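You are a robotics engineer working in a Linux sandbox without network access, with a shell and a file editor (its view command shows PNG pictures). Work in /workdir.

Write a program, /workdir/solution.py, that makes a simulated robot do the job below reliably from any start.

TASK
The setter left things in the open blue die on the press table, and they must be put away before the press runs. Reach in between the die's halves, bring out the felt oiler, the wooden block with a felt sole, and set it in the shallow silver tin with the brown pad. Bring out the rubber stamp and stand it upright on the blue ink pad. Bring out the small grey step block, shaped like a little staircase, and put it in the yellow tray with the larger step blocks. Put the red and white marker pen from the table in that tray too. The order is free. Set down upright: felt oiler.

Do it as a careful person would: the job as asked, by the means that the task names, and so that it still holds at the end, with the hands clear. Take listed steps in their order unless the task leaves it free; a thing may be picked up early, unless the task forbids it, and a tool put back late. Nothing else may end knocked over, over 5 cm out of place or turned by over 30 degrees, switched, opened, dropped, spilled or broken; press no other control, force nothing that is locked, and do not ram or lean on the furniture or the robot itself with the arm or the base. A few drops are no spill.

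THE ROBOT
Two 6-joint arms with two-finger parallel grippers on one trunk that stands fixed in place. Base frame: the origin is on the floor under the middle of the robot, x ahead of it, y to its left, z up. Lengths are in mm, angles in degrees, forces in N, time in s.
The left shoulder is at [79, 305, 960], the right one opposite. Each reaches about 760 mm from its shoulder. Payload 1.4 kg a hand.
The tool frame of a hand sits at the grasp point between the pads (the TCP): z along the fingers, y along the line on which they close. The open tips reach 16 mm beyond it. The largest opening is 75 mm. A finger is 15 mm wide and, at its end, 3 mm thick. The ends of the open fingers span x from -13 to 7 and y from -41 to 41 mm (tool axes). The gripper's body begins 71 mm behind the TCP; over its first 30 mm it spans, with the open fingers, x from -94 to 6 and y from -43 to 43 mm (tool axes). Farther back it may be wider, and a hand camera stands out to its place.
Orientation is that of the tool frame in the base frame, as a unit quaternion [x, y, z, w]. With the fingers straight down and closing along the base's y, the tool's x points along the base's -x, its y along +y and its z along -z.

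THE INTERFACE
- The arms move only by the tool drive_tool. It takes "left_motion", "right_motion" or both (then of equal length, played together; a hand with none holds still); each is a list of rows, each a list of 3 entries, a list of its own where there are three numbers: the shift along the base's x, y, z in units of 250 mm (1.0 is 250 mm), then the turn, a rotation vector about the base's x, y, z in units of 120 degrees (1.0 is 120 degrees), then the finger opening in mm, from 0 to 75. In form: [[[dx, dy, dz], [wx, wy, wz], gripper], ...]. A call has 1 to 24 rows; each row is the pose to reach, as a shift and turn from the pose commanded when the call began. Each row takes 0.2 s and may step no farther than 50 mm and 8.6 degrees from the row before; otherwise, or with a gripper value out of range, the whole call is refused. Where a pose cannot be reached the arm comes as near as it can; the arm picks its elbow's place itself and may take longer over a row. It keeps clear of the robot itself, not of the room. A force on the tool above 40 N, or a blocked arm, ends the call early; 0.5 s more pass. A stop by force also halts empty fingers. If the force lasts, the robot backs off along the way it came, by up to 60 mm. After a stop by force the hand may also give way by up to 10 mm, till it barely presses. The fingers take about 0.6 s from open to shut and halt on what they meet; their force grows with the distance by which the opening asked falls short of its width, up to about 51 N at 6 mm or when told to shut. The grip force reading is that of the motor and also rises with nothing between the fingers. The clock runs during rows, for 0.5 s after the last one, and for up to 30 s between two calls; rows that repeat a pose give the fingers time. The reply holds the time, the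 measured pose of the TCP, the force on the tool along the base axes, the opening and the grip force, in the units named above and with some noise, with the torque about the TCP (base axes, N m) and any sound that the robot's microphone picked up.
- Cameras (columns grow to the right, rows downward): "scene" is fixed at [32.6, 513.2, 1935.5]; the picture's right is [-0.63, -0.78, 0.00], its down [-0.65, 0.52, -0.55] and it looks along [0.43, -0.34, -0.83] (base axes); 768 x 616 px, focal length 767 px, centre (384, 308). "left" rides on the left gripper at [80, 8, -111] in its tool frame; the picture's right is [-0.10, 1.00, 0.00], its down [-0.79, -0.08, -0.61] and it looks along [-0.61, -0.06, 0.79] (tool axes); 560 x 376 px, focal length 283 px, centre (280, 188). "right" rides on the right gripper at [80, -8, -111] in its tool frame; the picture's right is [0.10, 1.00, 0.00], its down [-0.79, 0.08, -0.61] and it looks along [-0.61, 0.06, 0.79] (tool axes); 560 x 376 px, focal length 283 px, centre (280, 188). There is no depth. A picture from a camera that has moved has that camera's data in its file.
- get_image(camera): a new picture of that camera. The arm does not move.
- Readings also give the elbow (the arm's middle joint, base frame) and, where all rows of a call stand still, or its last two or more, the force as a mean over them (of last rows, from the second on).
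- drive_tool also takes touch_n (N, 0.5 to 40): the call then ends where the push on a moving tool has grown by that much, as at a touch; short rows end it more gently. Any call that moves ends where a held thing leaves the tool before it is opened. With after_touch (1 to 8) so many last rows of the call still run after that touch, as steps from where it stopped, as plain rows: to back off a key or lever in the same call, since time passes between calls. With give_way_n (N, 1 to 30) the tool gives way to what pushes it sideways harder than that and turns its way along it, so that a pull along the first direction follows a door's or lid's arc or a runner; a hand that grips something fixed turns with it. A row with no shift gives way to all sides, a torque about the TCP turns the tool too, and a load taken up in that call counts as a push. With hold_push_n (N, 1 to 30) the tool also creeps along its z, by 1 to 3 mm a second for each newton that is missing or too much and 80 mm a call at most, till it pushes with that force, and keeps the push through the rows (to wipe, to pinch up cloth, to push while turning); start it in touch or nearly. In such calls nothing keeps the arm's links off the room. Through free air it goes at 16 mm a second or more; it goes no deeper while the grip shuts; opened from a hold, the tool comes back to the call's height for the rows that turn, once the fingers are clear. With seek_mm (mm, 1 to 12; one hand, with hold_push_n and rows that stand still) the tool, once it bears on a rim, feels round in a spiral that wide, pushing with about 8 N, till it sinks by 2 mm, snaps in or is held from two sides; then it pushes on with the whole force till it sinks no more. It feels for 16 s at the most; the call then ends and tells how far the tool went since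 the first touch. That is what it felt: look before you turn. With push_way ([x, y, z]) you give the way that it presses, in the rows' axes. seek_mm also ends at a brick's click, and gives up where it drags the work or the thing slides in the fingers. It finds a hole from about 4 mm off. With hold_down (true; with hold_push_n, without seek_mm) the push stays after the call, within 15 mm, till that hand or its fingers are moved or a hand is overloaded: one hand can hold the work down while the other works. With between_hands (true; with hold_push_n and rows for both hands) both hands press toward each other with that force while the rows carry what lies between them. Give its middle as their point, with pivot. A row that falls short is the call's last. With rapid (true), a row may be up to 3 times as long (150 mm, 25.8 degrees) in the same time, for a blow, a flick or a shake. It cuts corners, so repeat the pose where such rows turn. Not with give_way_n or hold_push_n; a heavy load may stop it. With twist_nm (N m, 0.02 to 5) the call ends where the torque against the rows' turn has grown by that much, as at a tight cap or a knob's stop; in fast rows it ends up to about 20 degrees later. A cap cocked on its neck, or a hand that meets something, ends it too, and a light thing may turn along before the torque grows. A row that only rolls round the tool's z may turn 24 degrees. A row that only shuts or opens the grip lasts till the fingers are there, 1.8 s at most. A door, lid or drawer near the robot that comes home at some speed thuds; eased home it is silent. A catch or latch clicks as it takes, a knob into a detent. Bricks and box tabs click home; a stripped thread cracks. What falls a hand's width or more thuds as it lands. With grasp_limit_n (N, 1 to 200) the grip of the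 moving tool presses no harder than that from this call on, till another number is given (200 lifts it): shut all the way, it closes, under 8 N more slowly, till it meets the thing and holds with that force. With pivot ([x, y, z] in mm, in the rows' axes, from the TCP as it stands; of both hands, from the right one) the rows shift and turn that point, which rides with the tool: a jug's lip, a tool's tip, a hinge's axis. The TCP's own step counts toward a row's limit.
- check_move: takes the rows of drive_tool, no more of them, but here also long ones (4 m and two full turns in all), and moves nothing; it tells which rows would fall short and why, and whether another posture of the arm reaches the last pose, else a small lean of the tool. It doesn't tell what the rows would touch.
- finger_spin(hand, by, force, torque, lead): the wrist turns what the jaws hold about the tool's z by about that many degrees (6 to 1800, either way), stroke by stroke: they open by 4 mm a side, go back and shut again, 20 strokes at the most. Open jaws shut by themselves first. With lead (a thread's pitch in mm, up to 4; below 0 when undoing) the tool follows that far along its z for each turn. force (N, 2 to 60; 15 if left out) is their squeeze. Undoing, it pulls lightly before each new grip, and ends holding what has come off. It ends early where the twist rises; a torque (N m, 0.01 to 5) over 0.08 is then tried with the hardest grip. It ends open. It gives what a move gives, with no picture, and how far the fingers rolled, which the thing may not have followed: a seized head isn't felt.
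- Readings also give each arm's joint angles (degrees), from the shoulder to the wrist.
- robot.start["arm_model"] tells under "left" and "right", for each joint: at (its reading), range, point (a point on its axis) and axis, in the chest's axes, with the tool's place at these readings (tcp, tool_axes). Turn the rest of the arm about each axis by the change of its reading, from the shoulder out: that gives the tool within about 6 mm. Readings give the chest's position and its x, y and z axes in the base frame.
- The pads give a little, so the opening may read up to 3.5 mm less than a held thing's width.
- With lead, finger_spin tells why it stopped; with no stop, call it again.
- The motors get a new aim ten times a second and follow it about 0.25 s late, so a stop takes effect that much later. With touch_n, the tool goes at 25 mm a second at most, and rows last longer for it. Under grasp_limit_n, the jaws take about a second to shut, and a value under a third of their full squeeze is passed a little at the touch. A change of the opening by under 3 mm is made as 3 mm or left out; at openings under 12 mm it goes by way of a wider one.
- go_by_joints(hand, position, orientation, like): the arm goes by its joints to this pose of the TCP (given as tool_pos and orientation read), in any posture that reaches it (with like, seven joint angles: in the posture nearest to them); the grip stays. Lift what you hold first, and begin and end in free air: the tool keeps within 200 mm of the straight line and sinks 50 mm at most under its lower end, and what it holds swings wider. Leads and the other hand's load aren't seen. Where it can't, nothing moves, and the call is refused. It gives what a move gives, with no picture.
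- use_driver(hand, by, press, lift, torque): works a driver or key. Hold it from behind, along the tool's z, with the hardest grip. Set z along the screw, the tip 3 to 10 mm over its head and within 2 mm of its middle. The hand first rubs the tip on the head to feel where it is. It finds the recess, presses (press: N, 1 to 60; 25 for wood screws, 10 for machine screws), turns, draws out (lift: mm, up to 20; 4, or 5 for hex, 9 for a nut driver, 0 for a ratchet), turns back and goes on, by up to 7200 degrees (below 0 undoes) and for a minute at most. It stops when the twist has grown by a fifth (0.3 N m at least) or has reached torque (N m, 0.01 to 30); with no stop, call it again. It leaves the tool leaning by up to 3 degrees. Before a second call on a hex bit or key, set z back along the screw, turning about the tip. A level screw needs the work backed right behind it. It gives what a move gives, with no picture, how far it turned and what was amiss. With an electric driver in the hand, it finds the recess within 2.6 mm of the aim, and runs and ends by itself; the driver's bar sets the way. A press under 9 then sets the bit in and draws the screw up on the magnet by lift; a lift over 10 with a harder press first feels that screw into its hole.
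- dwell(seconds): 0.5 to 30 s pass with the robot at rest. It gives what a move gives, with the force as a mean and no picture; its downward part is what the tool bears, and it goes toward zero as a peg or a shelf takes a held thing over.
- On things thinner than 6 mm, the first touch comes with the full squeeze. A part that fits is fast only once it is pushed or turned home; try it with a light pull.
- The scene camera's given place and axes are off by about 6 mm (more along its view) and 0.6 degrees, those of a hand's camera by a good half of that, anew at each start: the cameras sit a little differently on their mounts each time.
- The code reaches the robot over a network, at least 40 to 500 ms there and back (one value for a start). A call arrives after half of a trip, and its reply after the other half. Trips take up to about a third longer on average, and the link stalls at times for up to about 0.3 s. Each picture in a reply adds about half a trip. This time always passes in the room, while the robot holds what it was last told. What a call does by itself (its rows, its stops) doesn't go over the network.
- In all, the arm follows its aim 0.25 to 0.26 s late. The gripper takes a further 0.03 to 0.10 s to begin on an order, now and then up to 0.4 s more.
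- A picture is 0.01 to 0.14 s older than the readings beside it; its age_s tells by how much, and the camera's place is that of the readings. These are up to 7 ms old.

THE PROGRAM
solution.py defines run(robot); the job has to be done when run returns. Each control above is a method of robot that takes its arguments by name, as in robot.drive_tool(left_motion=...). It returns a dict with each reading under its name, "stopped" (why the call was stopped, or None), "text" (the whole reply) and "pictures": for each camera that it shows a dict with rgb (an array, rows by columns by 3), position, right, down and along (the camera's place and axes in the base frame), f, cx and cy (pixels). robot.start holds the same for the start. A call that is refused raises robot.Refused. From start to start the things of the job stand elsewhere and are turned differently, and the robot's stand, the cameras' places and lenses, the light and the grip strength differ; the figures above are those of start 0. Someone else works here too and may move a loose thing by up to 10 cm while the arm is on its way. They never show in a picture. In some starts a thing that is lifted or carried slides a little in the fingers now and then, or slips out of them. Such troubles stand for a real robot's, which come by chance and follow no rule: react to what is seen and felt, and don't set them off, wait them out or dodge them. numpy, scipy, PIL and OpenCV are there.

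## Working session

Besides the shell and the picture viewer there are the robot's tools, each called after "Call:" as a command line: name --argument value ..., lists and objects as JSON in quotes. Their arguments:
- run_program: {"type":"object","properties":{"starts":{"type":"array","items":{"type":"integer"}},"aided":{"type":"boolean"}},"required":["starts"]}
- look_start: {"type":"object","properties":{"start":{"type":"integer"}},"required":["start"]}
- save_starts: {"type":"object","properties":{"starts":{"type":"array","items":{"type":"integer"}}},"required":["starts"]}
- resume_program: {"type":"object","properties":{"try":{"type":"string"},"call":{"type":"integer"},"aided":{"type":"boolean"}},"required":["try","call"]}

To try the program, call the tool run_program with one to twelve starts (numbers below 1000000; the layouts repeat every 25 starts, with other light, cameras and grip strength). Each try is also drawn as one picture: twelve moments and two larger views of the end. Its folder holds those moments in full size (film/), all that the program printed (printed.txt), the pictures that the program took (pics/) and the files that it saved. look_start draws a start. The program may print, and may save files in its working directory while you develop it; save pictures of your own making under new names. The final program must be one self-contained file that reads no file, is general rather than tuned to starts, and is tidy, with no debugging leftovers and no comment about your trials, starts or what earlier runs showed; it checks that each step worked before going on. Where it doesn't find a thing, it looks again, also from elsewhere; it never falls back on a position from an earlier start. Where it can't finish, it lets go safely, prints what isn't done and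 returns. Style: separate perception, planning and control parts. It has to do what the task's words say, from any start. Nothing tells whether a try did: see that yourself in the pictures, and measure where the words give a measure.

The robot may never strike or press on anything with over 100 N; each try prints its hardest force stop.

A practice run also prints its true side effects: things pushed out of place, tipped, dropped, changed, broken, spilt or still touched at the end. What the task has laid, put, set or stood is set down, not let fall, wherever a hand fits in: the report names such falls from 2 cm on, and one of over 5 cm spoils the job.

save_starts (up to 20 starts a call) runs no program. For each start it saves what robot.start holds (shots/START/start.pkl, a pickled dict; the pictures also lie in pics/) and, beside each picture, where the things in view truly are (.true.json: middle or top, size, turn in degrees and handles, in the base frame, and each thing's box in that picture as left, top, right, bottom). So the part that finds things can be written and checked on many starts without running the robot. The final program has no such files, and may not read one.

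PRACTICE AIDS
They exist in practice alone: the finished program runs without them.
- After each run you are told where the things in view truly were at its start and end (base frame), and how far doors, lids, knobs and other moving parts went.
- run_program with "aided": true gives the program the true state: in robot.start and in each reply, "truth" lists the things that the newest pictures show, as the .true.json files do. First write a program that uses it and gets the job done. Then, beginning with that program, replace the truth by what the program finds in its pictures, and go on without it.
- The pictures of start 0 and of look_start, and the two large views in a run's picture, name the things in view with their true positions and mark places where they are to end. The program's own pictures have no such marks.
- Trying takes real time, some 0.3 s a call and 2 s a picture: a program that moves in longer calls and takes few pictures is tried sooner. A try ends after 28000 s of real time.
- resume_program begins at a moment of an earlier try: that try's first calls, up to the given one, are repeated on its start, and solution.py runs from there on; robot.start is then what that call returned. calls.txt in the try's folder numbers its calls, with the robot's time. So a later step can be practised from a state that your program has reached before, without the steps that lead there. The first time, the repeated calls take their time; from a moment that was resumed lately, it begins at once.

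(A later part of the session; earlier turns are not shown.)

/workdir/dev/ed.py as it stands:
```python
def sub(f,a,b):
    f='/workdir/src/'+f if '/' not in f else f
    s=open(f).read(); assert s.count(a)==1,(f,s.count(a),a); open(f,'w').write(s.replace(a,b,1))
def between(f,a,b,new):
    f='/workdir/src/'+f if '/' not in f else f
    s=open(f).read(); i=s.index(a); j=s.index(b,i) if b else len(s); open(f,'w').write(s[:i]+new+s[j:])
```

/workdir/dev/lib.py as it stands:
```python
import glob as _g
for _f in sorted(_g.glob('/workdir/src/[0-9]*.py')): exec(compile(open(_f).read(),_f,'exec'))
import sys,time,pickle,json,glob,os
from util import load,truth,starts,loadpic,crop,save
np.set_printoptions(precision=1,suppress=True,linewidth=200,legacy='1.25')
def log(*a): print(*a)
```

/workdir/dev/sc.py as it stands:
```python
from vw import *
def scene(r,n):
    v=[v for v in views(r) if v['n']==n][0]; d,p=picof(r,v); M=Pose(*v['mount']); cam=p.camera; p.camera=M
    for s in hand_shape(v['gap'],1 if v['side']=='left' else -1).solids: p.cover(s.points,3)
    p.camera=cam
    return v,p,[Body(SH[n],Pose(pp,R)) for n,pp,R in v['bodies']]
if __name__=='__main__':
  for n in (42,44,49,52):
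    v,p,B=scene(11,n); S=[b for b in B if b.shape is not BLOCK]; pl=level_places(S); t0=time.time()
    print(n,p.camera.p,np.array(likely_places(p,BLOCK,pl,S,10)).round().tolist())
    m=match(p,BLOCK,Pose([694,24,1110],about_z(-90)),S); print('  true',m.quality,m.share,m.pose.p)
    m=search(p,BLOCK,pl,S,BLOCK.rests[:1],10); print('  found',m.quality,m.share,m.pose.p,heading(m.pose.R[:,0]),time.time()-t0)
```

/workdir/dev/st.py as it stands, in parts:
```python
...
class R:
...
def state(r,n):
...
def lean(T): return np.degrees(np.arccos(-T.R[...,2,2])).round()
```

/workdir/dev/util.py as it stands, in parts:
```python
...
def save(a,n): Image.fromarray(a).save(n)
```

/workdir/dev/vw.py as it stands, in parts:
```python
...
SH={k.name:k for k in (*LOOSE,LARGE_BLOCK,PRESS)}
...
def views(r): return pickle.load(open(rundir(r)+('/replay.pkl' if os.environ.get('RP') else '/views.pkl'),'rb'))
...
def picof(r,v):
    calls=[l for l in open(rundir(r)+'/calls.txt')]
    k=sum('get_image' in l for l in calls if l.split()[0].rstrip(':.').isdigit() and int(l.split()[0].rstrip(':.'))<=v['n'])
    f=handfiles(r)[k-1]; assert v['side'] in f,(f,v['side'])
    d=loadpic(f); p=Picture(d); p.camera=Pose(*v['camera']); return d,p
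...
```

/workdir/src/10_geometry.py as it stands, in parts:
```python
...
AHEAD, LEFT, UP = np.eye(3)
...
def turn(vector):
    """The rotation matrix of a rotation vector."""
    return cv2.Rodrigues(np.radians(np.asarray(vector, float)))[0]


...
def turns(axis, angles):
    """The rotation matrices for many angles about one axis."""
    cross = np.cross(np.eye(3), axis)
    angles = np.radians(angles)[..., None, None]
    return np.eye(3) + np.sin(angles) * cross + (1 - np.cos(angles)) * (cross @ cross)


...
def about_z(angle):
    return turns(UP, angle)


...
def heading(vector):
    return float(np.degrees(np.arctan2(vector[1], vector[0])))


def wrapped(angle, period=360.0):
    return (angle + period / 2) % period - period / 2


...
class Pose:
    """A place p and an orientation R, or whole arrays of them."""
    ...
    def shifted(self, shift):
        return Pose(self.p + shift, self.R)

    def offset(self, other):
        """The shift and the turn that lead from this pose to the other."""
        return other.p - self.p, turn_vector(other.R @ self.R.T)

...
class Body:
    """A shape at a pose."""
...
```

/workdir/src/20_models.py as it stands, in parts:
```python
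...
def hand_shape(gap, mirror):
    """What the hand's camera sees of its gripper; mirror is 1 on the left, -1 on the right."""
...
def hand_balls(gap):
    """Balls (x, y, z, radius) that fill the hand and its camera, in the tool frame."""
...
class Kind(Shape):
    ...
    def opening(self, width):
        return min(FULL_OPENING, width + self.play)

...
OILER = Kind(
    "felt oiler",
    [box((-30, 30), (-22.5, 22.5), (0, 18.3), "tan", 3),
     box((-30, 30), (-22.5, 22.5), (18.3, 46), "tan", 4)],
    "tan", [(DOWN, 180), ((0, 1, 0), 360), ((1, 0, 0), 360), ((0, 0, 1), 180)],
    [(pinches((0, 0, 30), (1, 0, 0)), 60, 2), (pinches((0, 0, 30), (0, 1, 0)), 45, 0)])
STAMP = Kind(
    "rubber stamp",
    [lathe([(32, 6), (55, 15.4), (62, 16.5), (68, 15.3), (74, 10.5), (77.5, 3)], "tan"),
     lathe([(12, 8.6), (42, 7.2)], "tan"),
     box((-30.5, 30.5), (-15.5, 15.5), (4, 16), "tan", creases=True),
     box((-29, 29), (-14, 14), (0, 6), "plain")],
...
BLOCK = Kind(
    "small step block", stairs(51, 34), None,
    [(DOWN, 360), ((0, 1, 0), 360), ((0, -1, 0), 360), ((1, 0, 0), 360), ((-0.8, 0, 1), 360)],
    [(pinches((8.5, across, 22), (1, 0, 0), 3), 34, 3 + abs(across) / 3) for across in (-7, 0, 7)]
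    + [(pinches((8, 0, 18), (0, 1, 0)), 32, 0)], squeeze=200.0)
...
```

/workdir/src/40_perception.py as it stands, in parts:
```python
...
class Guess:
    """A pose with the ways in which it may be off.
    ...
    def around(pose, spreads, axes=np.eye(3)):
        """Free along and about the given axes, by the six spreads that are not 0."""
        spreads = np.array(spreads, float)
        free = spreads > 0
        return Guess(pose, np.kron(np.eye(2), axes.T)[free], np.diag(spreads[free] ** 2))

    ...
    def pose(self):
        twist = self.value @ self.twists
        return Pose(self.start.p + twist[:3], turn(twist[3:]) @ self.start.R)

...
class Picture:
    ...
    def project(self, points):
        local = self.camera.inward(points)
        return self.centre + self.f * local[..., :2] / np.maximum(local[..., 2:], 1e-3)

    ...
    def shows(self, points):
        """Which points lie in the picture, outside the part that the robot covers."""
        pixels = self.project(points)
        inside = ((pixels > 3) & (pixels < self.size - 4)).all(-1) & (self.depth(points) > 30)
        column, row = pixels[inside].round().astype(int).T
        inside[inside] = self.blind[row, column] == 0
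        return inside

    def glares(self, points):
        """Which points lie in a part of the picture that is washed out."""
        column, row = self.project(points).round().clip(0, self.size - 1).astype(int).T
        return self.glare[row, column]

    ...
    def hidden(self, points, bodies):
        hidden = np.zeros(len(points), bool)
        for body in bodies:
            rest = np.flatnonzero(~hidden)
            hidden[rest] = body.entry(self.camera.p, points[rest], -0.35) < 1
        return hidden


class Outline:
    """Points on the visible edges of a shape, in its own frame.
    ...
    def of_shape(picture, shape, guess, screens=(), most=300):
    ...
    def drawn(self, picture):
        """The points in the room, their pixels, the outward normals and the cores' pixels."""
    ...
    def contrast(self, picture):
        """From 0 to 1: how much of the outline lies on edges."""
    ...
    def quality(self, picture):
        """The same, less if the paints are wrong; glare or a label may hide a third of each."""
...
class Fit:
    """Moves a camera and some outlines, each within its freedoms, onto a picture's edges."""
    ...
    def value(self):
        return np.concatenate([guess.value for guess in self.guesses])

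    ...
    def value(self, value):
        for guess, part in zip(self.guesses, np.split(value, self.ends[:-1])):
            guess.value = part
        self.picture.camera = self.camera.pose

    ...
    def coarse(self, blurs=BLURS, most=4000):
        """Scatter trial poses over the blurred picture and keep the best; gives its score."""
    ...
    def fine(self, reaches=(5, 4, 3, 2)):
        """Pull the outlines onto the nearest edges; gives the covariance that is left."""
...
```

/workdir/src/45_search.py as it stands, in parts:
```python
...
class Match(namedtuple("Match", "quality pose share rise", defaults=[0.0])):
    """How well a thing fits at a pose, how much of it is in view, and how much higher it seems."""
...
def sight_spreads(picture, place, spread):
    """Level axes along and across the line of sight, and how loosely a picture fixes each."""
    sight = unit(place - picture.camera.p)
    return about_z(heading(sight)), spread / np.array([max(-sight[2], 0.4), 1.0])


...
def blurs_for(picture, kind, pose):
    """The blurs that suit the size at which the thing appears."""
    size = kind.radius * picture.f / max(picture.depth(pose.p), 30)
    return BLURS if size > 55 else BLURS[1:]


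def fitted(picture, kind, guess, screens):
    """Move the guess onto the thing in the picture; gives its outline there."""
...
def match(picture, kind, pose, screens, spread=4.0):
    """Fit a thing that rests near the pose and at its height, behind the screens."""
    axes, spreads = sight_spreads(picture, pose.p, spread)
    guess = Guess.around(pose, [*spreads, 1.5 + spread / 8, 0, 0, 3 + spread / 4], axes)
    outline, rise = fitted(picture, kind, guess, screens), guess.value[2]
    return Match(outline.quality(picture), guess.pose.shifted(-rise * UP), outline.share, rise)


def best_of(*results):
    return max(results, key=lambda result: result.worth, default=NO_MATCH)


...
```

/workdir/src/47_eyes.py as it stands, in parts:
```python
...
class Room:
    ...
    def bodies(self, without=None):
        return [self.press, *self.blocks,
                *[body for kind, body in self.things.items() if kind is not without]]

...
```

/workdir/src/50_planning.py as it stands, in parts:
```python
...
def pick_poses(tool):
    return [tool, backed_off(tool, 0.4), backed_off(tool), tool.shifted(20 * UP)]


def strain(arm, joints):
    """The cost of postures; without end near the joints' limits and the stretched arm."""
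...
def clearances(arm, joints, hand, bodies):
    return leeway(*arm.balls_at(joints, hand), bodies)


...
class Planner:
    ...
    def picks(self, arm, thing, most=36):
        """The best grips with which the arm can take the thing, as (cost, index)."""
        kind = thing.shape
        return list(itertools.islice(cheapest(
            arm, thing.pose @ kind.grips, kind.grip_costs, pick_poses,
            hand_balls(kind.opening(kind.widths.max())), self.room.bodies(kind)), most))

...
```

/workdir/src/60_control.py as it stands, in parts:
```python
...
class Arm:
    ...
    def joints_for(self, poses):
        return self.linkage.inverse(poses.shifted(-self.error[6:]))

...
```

```bash
cd /workdir/dev; export OMP_NUM_THREADS=1; cat zoom.py; cat > /tmp/z.py <<'EOF'
from vw import *
os.environ['RP']='1'
r='13:7'; V={v['n']:v for v in views(r)}; ims=[]
for n in (62,66,73):
    v=V[n]; d,p=picof(r,v); k=4
    B=[Body(SH[nm],Pose(pp,R)) for nm,pp,R in v['bodies']]
    off=B[0].pose.p-(v['truth']['rubber stamp'][0]-(90,0,249))
    t=v['truth']['small step block']; T=Pose(t[0]+off-(0,0,17),about_z(t[1]))
    a=cv2.resize(d['rgb'],None,fx=k,fy=k,interpolation=cv2.INTER_CUBIC)
    for b,c in ((B[0],(255,160,0)),(Body(BLOCK,T),(0,255,0))):
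        o=Outline.of_shape(p,b.shape,Guess(b.pose),[] if b is B[0] else [B[0]],most=2000)
        for u in o.drawn(p)[1]: cv2.circle(a,tuple(((u+.5)*k).astype(int)),1,c,-1)
    u=(p.project(T.p)*k).astype(int); a=np.pad(a,((400,400),(400,400),(0,0)))[u[1]+200:u[1]+700,u[0]+100:u[0]+700]
    ims.append(a[::-1,::-1])
save(np.hstack(ims),'a.png')
EOF
python - < /tmp/z.py
```

```text
from sc import *
def zoom(r,ns,kind,half=70,k=3):
    rows=[]
    for n in ns:
        v,p,B=scene(r,n); d,_=picof(r,v); t=v['truth'][kind.name]; st=views(r)[0]['truth']['rubber stamp'][0]
        P=Pose([st[0]-90,st[1],900]); cam=Guess.around(p.camera.shifted(P.p-B[0].pose.p),[6,6,6,1.2,1.2,1.2]); p.camera=cam.pose
        for stage in (Fit.coarse,Fit.fine):
            o=Outline.of_shape(p,PRESS,Guess(P),B[1:],most=500); stage(Fit(p,cam,[o]))
        layers,pixels,w=o.probes(p,1.5); pt=o.paints!=LAYERS.index('plain')
        T=Pose(t[0]-kind.middle[2]*UP,about_z(t[1])); S=[Body(PRESS,P)]
        m=match(p,kind,T,S); o2=Outline.of_shape(p,kind,Guess(T),S); layers2,pixels2,w2=o2.probes(p,1.5)
        print(n,'press',round(o.quality(p),2),'paint',p.read(layers[2:4],pixels[2:4]).mean(0)[pt].mean().round(2),'| true q',round(o2.quality(p),2),'paint',p.read(layers2[2:4],pixels2[2:4]).mean().round(2),'match',round(m.quality,2),round(m.share,2),m.pose.p-T.p,round(m.rise,1))
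        c=p.project(t[0]).astype(int); ims=[]
        for j,a in enumerate((d['rgb'],d['rgb'],np.dstack([p.layers[LAYERS.index(kind.solids[0].paint)]*255]*3).astype(np.uint8))):
            a=np.pad(a,((200,200),(200,200),(0,0)))[c[1]+200-half:c[1]+200+half,c[0]+200-half:c[0]+200+half]; a=cv2.resize(a,None,fx=k,fy=k,interpolation=cv2.INTER_CUBIC)
            if j==1:
                for u in o2.drawn(p)[1]: cv2.circle(a,tuple(((u+.5-c+half)*k).astype(int)),1,(0,255,0),-1)
            ims.append(a[::-1,::-1])
        rows.append(np.hstack(ims))
    save(np.vstack(rows),'/workdir/dev/a.png')
if __name__=='__main__': zoom(sys.argv[1],eval('['+sys.argv[2]+']'),eval(sys.argv[3]),*map(int,sys.argv[4:]))
```

View /workdir/dev/a.png

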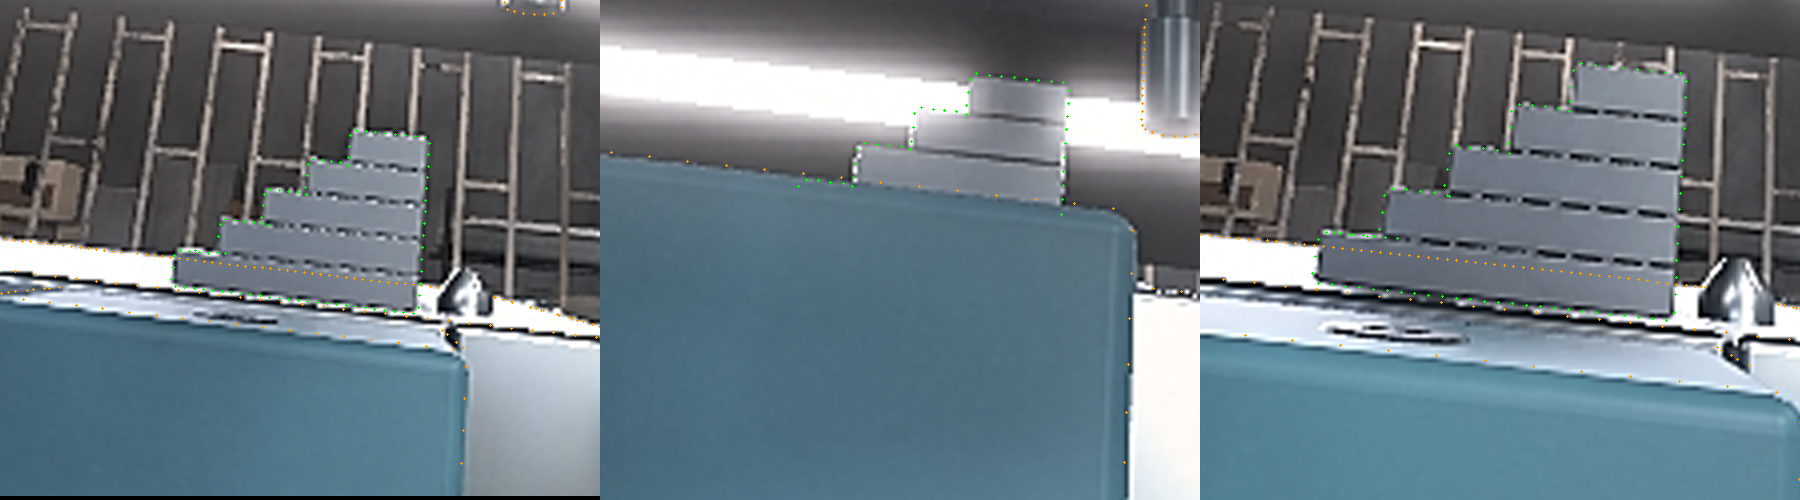

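```bash
cd /workdir/dev; export OMP_NUM_THREADS=1; cat > /tmp/z.py <<'EOF'
from vw import *
os.environ['RP']='1'
r='13:7'; V={v['n']:v for v in views(r)}; ims=[]
rng=np.random.default_rng(1)
for n in (52,57,62,66,71,73):
    v=V[n]; d,p=picof(r,v)
    B=[Body(SH[nm],Pose(pp,R)) for nm,pp,R in v['bodies']]
    off=B[0].pose.p-(v['truth']['rubber stamp'][0]-(90,0,249))
    t=v['truth']['small step block']; T=Pose(t[0]+off-(0,0,17),about_z(t[1]))
    o=Outline.of_shape(p,BLOCK,Guess(T),B[:1]); print(n,'true q %.2f c %.2f n %d'%(o.quality(p),o.contrast(p),len(o)), 'blurs',blurs_for(p,BLOCK,T))
    s=''
    for k in range(8):
        e=rng.normal(size=3)*(4,1.5,2)
        G=Pose(T.p+(e[0],e[1],0),about_z(t[1]+e[2])); m=match(p,BLOCK,G,B[:1])
        s+=' | %.0f,%.0f>%.2f %.0f,%.0f,%.1f,%.0f'%(e[0],e[1],m.quality,*(m.pose.p-T.p)[:2],m.rise,wrapped(heading(m.pose.R[:,0])-t[1]))
    print(s)
EOF
python - < /tmp/z.py
```

```text
52 true q 0.79 c 0.79 n 91 blurs (3.0, 1.5)
 | 1,1>0.75 -0,1,-0.3,1 | -5,1>0.84 1,1,-0.5,1 | -2,1>0.81 1,1,-0.6,1 | 1,0>0.77 1,1,-0.6,1 | -3,-0>0.81 1,1,-0.6,0 | 2,0>0.80 2,1,-0.9,0 | -3,-0>0.77 -1,1,-0.2,0 | -1,2>0.81 1,1,-0.6,1
57 true q 0.78 c 0.78 n 98 blurs (3.0, 1.5)
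 | -11,-3>0.76 1,0,-0.2,2 | -2,0>0.79 3,0,-0.4,1 | 8,-2>0.80 4,0,-0.6,1 | 8,1>0.78 4,0,-0.6,1 | -2,-2>0.50 -6,1,-2.9,2 | 0,-2>0.79 2,-0,-0.4,-0 | -0,-1>0.75 2,-1,-0.3,-2 | 0,0>0.79 3,0,-0.5,1
62 true q 0.82 c 0.82 n 86 blurs (3.0, 1.5)
 | 2,1>0.50 0,-6,-5.3,1 | -3,1>0.55 -6,-6,-5.1,-2 | 4,-2>0.78 -0,0,-0.3,1 | -0,-2>0.69 -6,-2,-0.5,-6 | 0,0>0.55 2,-0,-5.8,-2 | -4,0>0.77 -14,-3,-1.0,-0 | 1,1>0.79 -3,-1,-0.9,-4 | 1,2>0.81 -2,0,-1.1,-0
66 true q 0.66 c 0.66 n 43 blurs (3.0, 1.5)
 | -3,1>0.63 1,0,-0.2,1 | 4,-1>0.67 3,-0,0.3,-2 | -0,-1>0.66 1,0,0.0,1 | 1,-2>0.66 2,-1,0.1,-2 | 4,1>0.65 2,-1,0.1,-2 | -0,1>0.64 1,0,0.0,1 | 4,0>0.63 2,-0,0.1,-1 | -1,2>0.64 1,-1,-0.2,-3
71 true q 0.75 c 0.75 n 100 blurs (3.0, 1.5)
 | -1,0>0.79 2,-0,-0.1,-3 | 1,-1>0.79 3,1,0.2,2 | -1,1>0.77 1,1,0.1,3 | 2,-1>0.80 2,-0,0.3,-3 | 7,-0>0.80 2,0,0.3,-2 | 1,-0>0.54 -9,1,-2.2,3 | 0,0>0.81 2,-0,0.2,-3 | 2,-2>0.68 -13,1,-2.3,4
73 true q 0.82 c 0.82 n 90 blurs (6.0, 3.0, 1.5)
 | 6,-2>0.82 -0,-1,-0.4,-5 | 2,4>0.75 -3,0,-0.5,-1 | -5,1>0.71 -13,-3,-0.9,-1 | -2,-1>0.75 -5,1,-0.6,1 | -2,0>0.80 -0,-0,-0.5,-0 | -3,-0>0.60 -7,-5,-6.6,-1 | 0,-2>0.63 4,-1,-6.6,-2 | 6,-0>0.83 1,-0,-0.4,-0
```

```bash
cd /workdir/dev; export OMP_NUM_THREADS=1 OPENBLAS_NUM_THREADS=1; python - <<'EOF'
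from ed import *
between('40_perception.py','        tops = (facing &','        for cell in (2, 3','''        seen = picture.shows(points)
        seen[seen] = ~picture.hidden(points[seen] + 3 * UP, screens)
        tops = rim & (facing & (shape.sides @ pose.R[2] > 0.999)).any(1)
        clear = seen & ~(tops[chosen] & picture.glares(points))
        chosen, pixels = chosen[clear], picture.project(points[clear])
''')
between('45_search.py','def fitted(','def best_of(','''def fitted(picture, kind, guess, screens, widely=True):
    """Move the guess onto the thing in the picture; gives its outline there."""
    camera = Guess(picture.camera)
    outline = Outline.of_shape(picture, kind, guess, screens, most=150)
    if len(outline) >= 12:
        fit = Fit(picture, camera, [outline])
        if widely:
            fit.coarse(blurs_for(picture, kind, guess.pose), 600)
        else:
            fit.fine((5, 4))
        outline = Outline.of_shape(picture, kind, guess, screens)
    if len(outline) >= 12:
        Fit(picture, camera, [outline]).fine((4, 3, 2))
    return outline


def match(picture, kind, pose, screens, spread=4.0):
    """Fit a thing that rests near the pose and at its height, behind the screens."""
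    axes, spreads = sight_spreads(picture, pose.p, spread)
    results = []
    for widely in (False, True):
        guess = Guess.around(pose, [*spreads, 1.5 + spread / 8, 0, 0, 3 + spread / 4], axes)
        outline, rise = fitted(picture, kind, guess, screens, widely), guess.value[2]
        results.append(Match(outline.quality(picture), guess.pose.shifted(-rise * UP), outline.share, rise))
    return best_of(*results)


''')
EOF
python - < /tmp/z.py
```

```text
52 true q 0.79 c 0.79 n 91 blurs (3.0, 1.5)
 | 1,1>0.82 2,1,-0.8,1 | -5,1>0.84 1,1,-0.5,1 | -2,1>0.82 1,1,-0.7,1 | 1,0>0.82 2,1,-0.8,1 | -3,-0>0.81 1,1,-0.6,0 | 2,0>0.82 2,1,-0.8,0 | -3,-0>0.82 1,1,-0.6,0 | -1,2>0.81 1,1,-0.6,1
57 true q 0.78 c 0.78 n 98 blurs (3.0, 1.5)
 | -11,-3>0.76 1,0,-0.2,2 | -2,0>0.79 3,0,-0.4,1 | 8,-2>0.81 4,0,-0.6,0 | 8,1>0.80 4,0,-0.6,1 | -2,-2>0.78 3,0,-0.4,1 | 0,-2>0.79 2,-0,-0.4,-0 | -0,-1>0.76 3,0,-0.5,1 | 0,0>0.79 3,0,-0.5,1
62 true q 0.82 c 0.82 n 86 blurs (3.0, 1.5)
 | 2,1>0.75 -0,0,-0.2,0 | -3,1>0.75 -2,0,-0.2,-1 | 4,-2>0.78 -0,0,-0.3,1 | -0,-2>0.76 -1,-0,-0.2,-1 | 0,0>0.75 -1,-0,-0.2,-2 | -4,0>0.77 -14,-3,-1.0,-0 | 1,1>0.79 -3,-1,-0.9,-4 | 1,2>0.81 -2,0,-1.1,-0
66 true q 0.66 c 0.66 n 43 blurs (3.0, 1.5)
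 | -3,1>0.63 1,0,-0.2,1 | 4,-1>0.67 3,-0,0.3,-2 | -0,-1>0.66 1,0,0.0,1 | 1,-2>0.66 2,-1,0.1,-2 | 4,1>0.65 2,-1,0.1,-2 | -0,1>0.64 1,0,0.0,1 | 4,0>0.63 2,-0,0.1,-1 | -1,2>0.64 1,-1,-0.2,-3
71 true q 0.75 c 0.75 n 100 blurs (3.0, 1.5)
 | -1,0>0.79 2,-0,0.0,-3 | 1,-1>0.80 2,1,0.3,1 | -1,1>0.77 1,1,0.1,3 | 2,-1>0.81 3,-0,0.0,-3 | 7,-0>0.83 3,0,0.3,-1 | 1,-0>0.78 2,1,0.2,1 | 0,0>0.81 2,-0,0.2,-3 | 2,-2>0.81 3,1,0.3,0
73 true q 0.82 c 0.82 n 90 blurs (6.0, 3.0, 1.5)
 | 6,-2>0.84 1,-1,0.2,-5 | 2,4>0.75 -3,0,-0.5,-1 | -5,1>0.77 -2,-0,-0.5,-2 | -2,-1>0.83 1,0,0.2,2 | -2,0>0.83 1,-0,0.2,-0 | -3,-0>0.83 1,-0,0.2,-2 | 0,-2>0.82 1,-1,0.2,-2 | 6,-0>0.83 1,-0,-0.4,-0
```

```bash
cd /workdir/dev; export OMP_NUM_THREADS=1 OPENBLAS_NUM_THREADS=1; python - <<'EOF'
from ed import *
sub('45_search.py','''    return best_of(*results)


def best_of''','''    return results[results[1].worth > results[0].worth + 0.03]


def best_of''')
EOF
cat > /tmp/z.py <<'EOF'
from st import *
for r,n,kind in (('13:0',130,STAMP),('13:7',102,OILER),('13:7',69,BLOCK),('13:0',134,STAMP)):
    room,arms,pl=state(r,n); th=room.things[kind]
    for a in arms:
        print(r,n,kind.name,a.side,a.error, 'picks',len(pl.picks(a,th,500)))
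        tools=th.pose@kind.grips; J=a.joints_for(tools); s=strain(a,J); ok=np.flatnonzero(np.isfinite(s))
        hand=hand_balls(kind.opening(kind.widths.max()))
        rows=[]
        for k in ok:
            P=pick_poses(tools[k]); JJ=np.array([a.joints_for(p) for p in P]); S=strain(a,JJ)
            if np.isnan(JJ).any(): continue
            c=clearances(a,JJ,hand,room.bodies(kind)); i=np.unravel_index(c.argmin(),c.shape)
            rows.append((-c.min()+20*(~np.isfinite(S)).any(),k,c.min(),i,S,JJ[0],lean(tools[k]),heading(tools[k].R[:,2])))
        for row in sorted(rows,key=lambda r:r[0])[:5]: print('   ',*[np.round(x,1) for x in row[1:]])
print(np.array([a.linkage.low,a.linkage.high])); print(len(hand_balls(60)))
EOF
python - < /tmp/z.py
```

```text
13:0 130 rubber stamp left [ 0.3  1.  -1.4  4.4 -0.  -1.1 10.5  4.3 -0.7] picks 0
    54 -0.9 [ 0 78] [0.3 0.1 0.  0.8] [ 2.1 40.2 51.9 -2.1 90.5 -0. ] 90.0 -1.7
    1318 -6.1 [ 0 77] [0.8 0.5 0.4 1.8] [  6.9  43.   47.1  -0.1 110.2  -0. ] 90.0 13.3
    176 -7.7 [ 0 78] [0.8 0.4 0.4 1.7] [-2.7 42.7 47.6 -0.3 70.7 -0. ] 90.0 -16.7
    53 -9.0 [ 0 78] [0.1 0.1 0.  0.3] [  2.1  38.2  60.  -13.3  90.5  -0. ] 95.0 -1.7
    55 6.3 [ 0 78] [1.2 0.4 0.1 inf] [ 2.1 44.3 39.8 10.8 90.5  0. ] 85.0 -1.7
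13:0 130 rubber stamp right [0. 0. 0. 0. 0. 0. 0. 0. 0.] picks 0
13:7 102 felt oiler left [0. 0. 0. 0. 0. 0. 0. 0. 0.] picks 0
13:7 102 felt oiler right [-0.5 -0.1  1.   1.1 -2.5  2.4 14.  -9.7 -2.4] picks 0
    53 -11.2 [ 0 77] [0.8 0.6 0.5 1.5] [ 20.5  48.1  49.2 -12.5 108.4  -1.7] 95.0 2.1
    52 -20.2 [ 0 77] [0.6 0.4 0.4 0.8] [ 20.6  47.3  55.5 -23.3 108.2  -3.3] 100.0 2.1
    54 -3.1 [ 0 77] [2.  1.1 0.8 inf] [ 20.4  50.9  39.2  -0.1 108.3  -0. ] 90.0 2.1
    51 -30.0 [ 0 77] [0.4 0.4 0.4 0.6] [ 20.6  47.8  59.6 -33.1 107.9  -5. ] 105.0 2.1
    50 -40.6 [ 3 77] [0.4 0.3 0.3 0.5] [ 20.6  49.2  61.9 -42.1 107.3  -6.5] 110.0 2.1
13:7 69 small step block left [0. 0. 0. 0. 0. 0. 0. 0. 0.] picks 0
13:7 69 small step block right [-0.5 -0.1  0.3  2.7 -2.1  2.7 16.  -7.7  2. ] picks 7
    16 3.6 [ 0 22] [0.2 0.3 0.6 0.5] [-4.  39.7 56.3  0.  84.6 -0.6] 84.0 1.4
    44 3.6 [ 0 22] [0.4 0.4 1.  0.9] [-3.9 42.  52.4  1.6 84.7 -0.6] 84.0 1.4
    17 3.3 [ 0 28] [0.1 0.1 0.2 0.3] [-4.  38.3 61.5 -6.7 84.6 -0.3] 87.0 1.4
    15 2.8 [ 2 13] [0.5 0.7 2.6 1.2] [-3.9 41.7 50.1  7.2 84.7 -0.8] 81.0 1.4
    43 2.8 [ 2 13] [0.8 1.2 6.1 2.4] [-3.9 44.4 45.5  9.2 84.8 -0.8] 81.0 1.4
13:0 134 rubber stamp left [ 0.4  0.9 -1.4  4.5 -0.3 -1.1 10.8  4.5 -1.3] picks 1
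    54 -0.4 [ 0 78] [0.3 0.1 0.  0.8] [ 2.2 40.  52.1 -2.1 91.  -0. ] 90.0 -1.3
    1318 -6.0 [ 0 77] [0.8 0.5 0.4 1.9] [  7.   43.   47.    0.  110.7  -0. ] 90.0 13.7
    176 -7.1 [ 0 78] [0.7 0.4 0.3 1.6] [-2.5 42.4 48.  -0.4 71.2 -0. ] 90.0 -16.3
    53 -8.6 [ 0 78] [0.1 0.1 0.  0.3] [  2.3  38.1  60.2 -13.2  91.   -0.1] 95.0 -1.3
    55 6.8 [ 0 78] [1.2 0.4 0.1 inf] [ 2.2 44.1 40.1 10.8 91.   0.1] 85.0 -1.3
13:0 134 rubber stamp right [0. 0. 0. 0. 0. 0. 0. 0. 0.] picks 0
[[-148.  -88.    2.  -88.    2. -118.]
 [ 173.  118.  175.   88.  178.  118.]]
65
```

```bash
cd /workdir/dev; export OMP_NUM_THREADS=1 OPENBLAS_NUM_THREADS=1; cat > /tmp/z.py <<'EOF'
from vw import *
ims=[]
for r,n,sh,sp in (('13:0',71,[-11.2,-.2,-23.4],[.1,66,-.1]),('13:7',89,[-12.6,-2.8,5.9],[-1.9,-24.3,-.6])):
    v=[v for v in views(r) if v['n']==n][0]; d,p=picof(r,v); p.camera=Pose(*v['mount']); H=Pose(*v['held'][1:]); H0=Pose(H.p-sh,turn(sp).T@H.R)
    hand=Body(hand_shape(v['gap'],1 if v['side']=='left' else -1),Pose())
    for sw in (None,0,18,-18,36,-36,54,-54,72,-72):
        g=Guess.around(Pose(R=turns(LEFT,sw or 0))@H0,[5,2.5,5,2.5,6,2.5]); o=fitted(p,BLOCK,g,[hand],sw is not None)
        print(sw,round(o.contrast(p),2),round(o.share,2),len(o),*H0.offset(g.pose))
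    k=4
    for P in (None,H0,H):
        a=cv2.resize(((d['rgb']/255.)**.7*255).astype(np.uint8),None,fx=k,fy=k,interpolation=cv2.INTER_CUBIC)
        if P is not None:
            o=Outline.of_shape(p,BLOCK,Guess(P),[hand],most=2000)
            for u in o.drawn(p)[1]: cv2.circle(a,tuple(((u+.5)*k).astype(int)),1,(0,255,0),-1)
        u=(p.project(np.zeros(3))*k).astype(int); ims.append(a[u[1]-280:u[1]+220,u[0]-280:u[0]+280][::-1,::-1])
save(np.vstack([np.hstack(ims[:3]),np.hstack(ims[3:])]),'a.png')
EOF
python - < /tmp/z.py
```

```text
None 0.85 0.94 131 [ 0.8 -0.2  0.8] [-0.5 -0.4 -0. ]
0 0.45 0.88 126 [-11.   -0.4  -3.9] [-0.1 -1.5  0.1]
18 0.45 0.93 130 [ -7.2   1.8 -15.4] [-0.3  8.4 -0.1]
-18 0.65 0.94 109 [-8.6 -0.4  4.2] [ -0.4 -24.   -0. ]
36 0.52 0.72 94 [-12.6  -1.4 -17.3] [ 0.1 38.8  0.1]
-36 0.52 0.97 100 [-13.2  -0.4   8.2] [ -0.  -31.3   0. ]
54 0.62 0.79 66 [-10.5  -0.7 -23.8] [ 0.1 52.8  0. ]
-54 0.48 0.86 158 [-19.8  -0.4   7.3] [ -0.2 -54.8   0.1]
72 0.69 0.86 89 [-10.7  -0.1 -24.3] [ 0.1 66.  -0.1]
-72 0.45 0.86 192 [-26.   -0.4  11.5] [ -0.1 -69.8  -0.1]
None 0.27 1.0 138 [ 0.1  0.8 -1.9] [-0.4  0.3 -0.5]
0 0.28 1.0 139 [ 3.3 -0.4 -2.5] [  0.4 -12.9  -1.2]
18 0.34 0.94 111 [ -5.8  -5.2 -10. ] [-0.3 30.8  1.3]
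-18 0.29 1.0 165 [-1.7  4.8  8.7] [ -0.8 -16.   -1.2]
36 0.31 1.0 126 [ -2.3  -4.2 -17.1] [-0.  31.7  0.4]
-36 0.38 1.0 147 [-13.6   2.8  14.3] [  0.1 -37.2   2.5]
54 0.43 0.93 121 [-17.8  -3.4 -38. ] [ 2.  48.1 -0.2]
-54 0.64 0.92 101 [-30.7  -4.7  20.9] [ -1.5 -54.5   2.5]
72 0.47 0.92 127 [-21.3  -3.6 -32.4] [ 0.4 69.9 -0.2]
-72 0.29 0.87 135 [-28.3  -3.2  20.4] [ -2.  -70.1   2.9]
```

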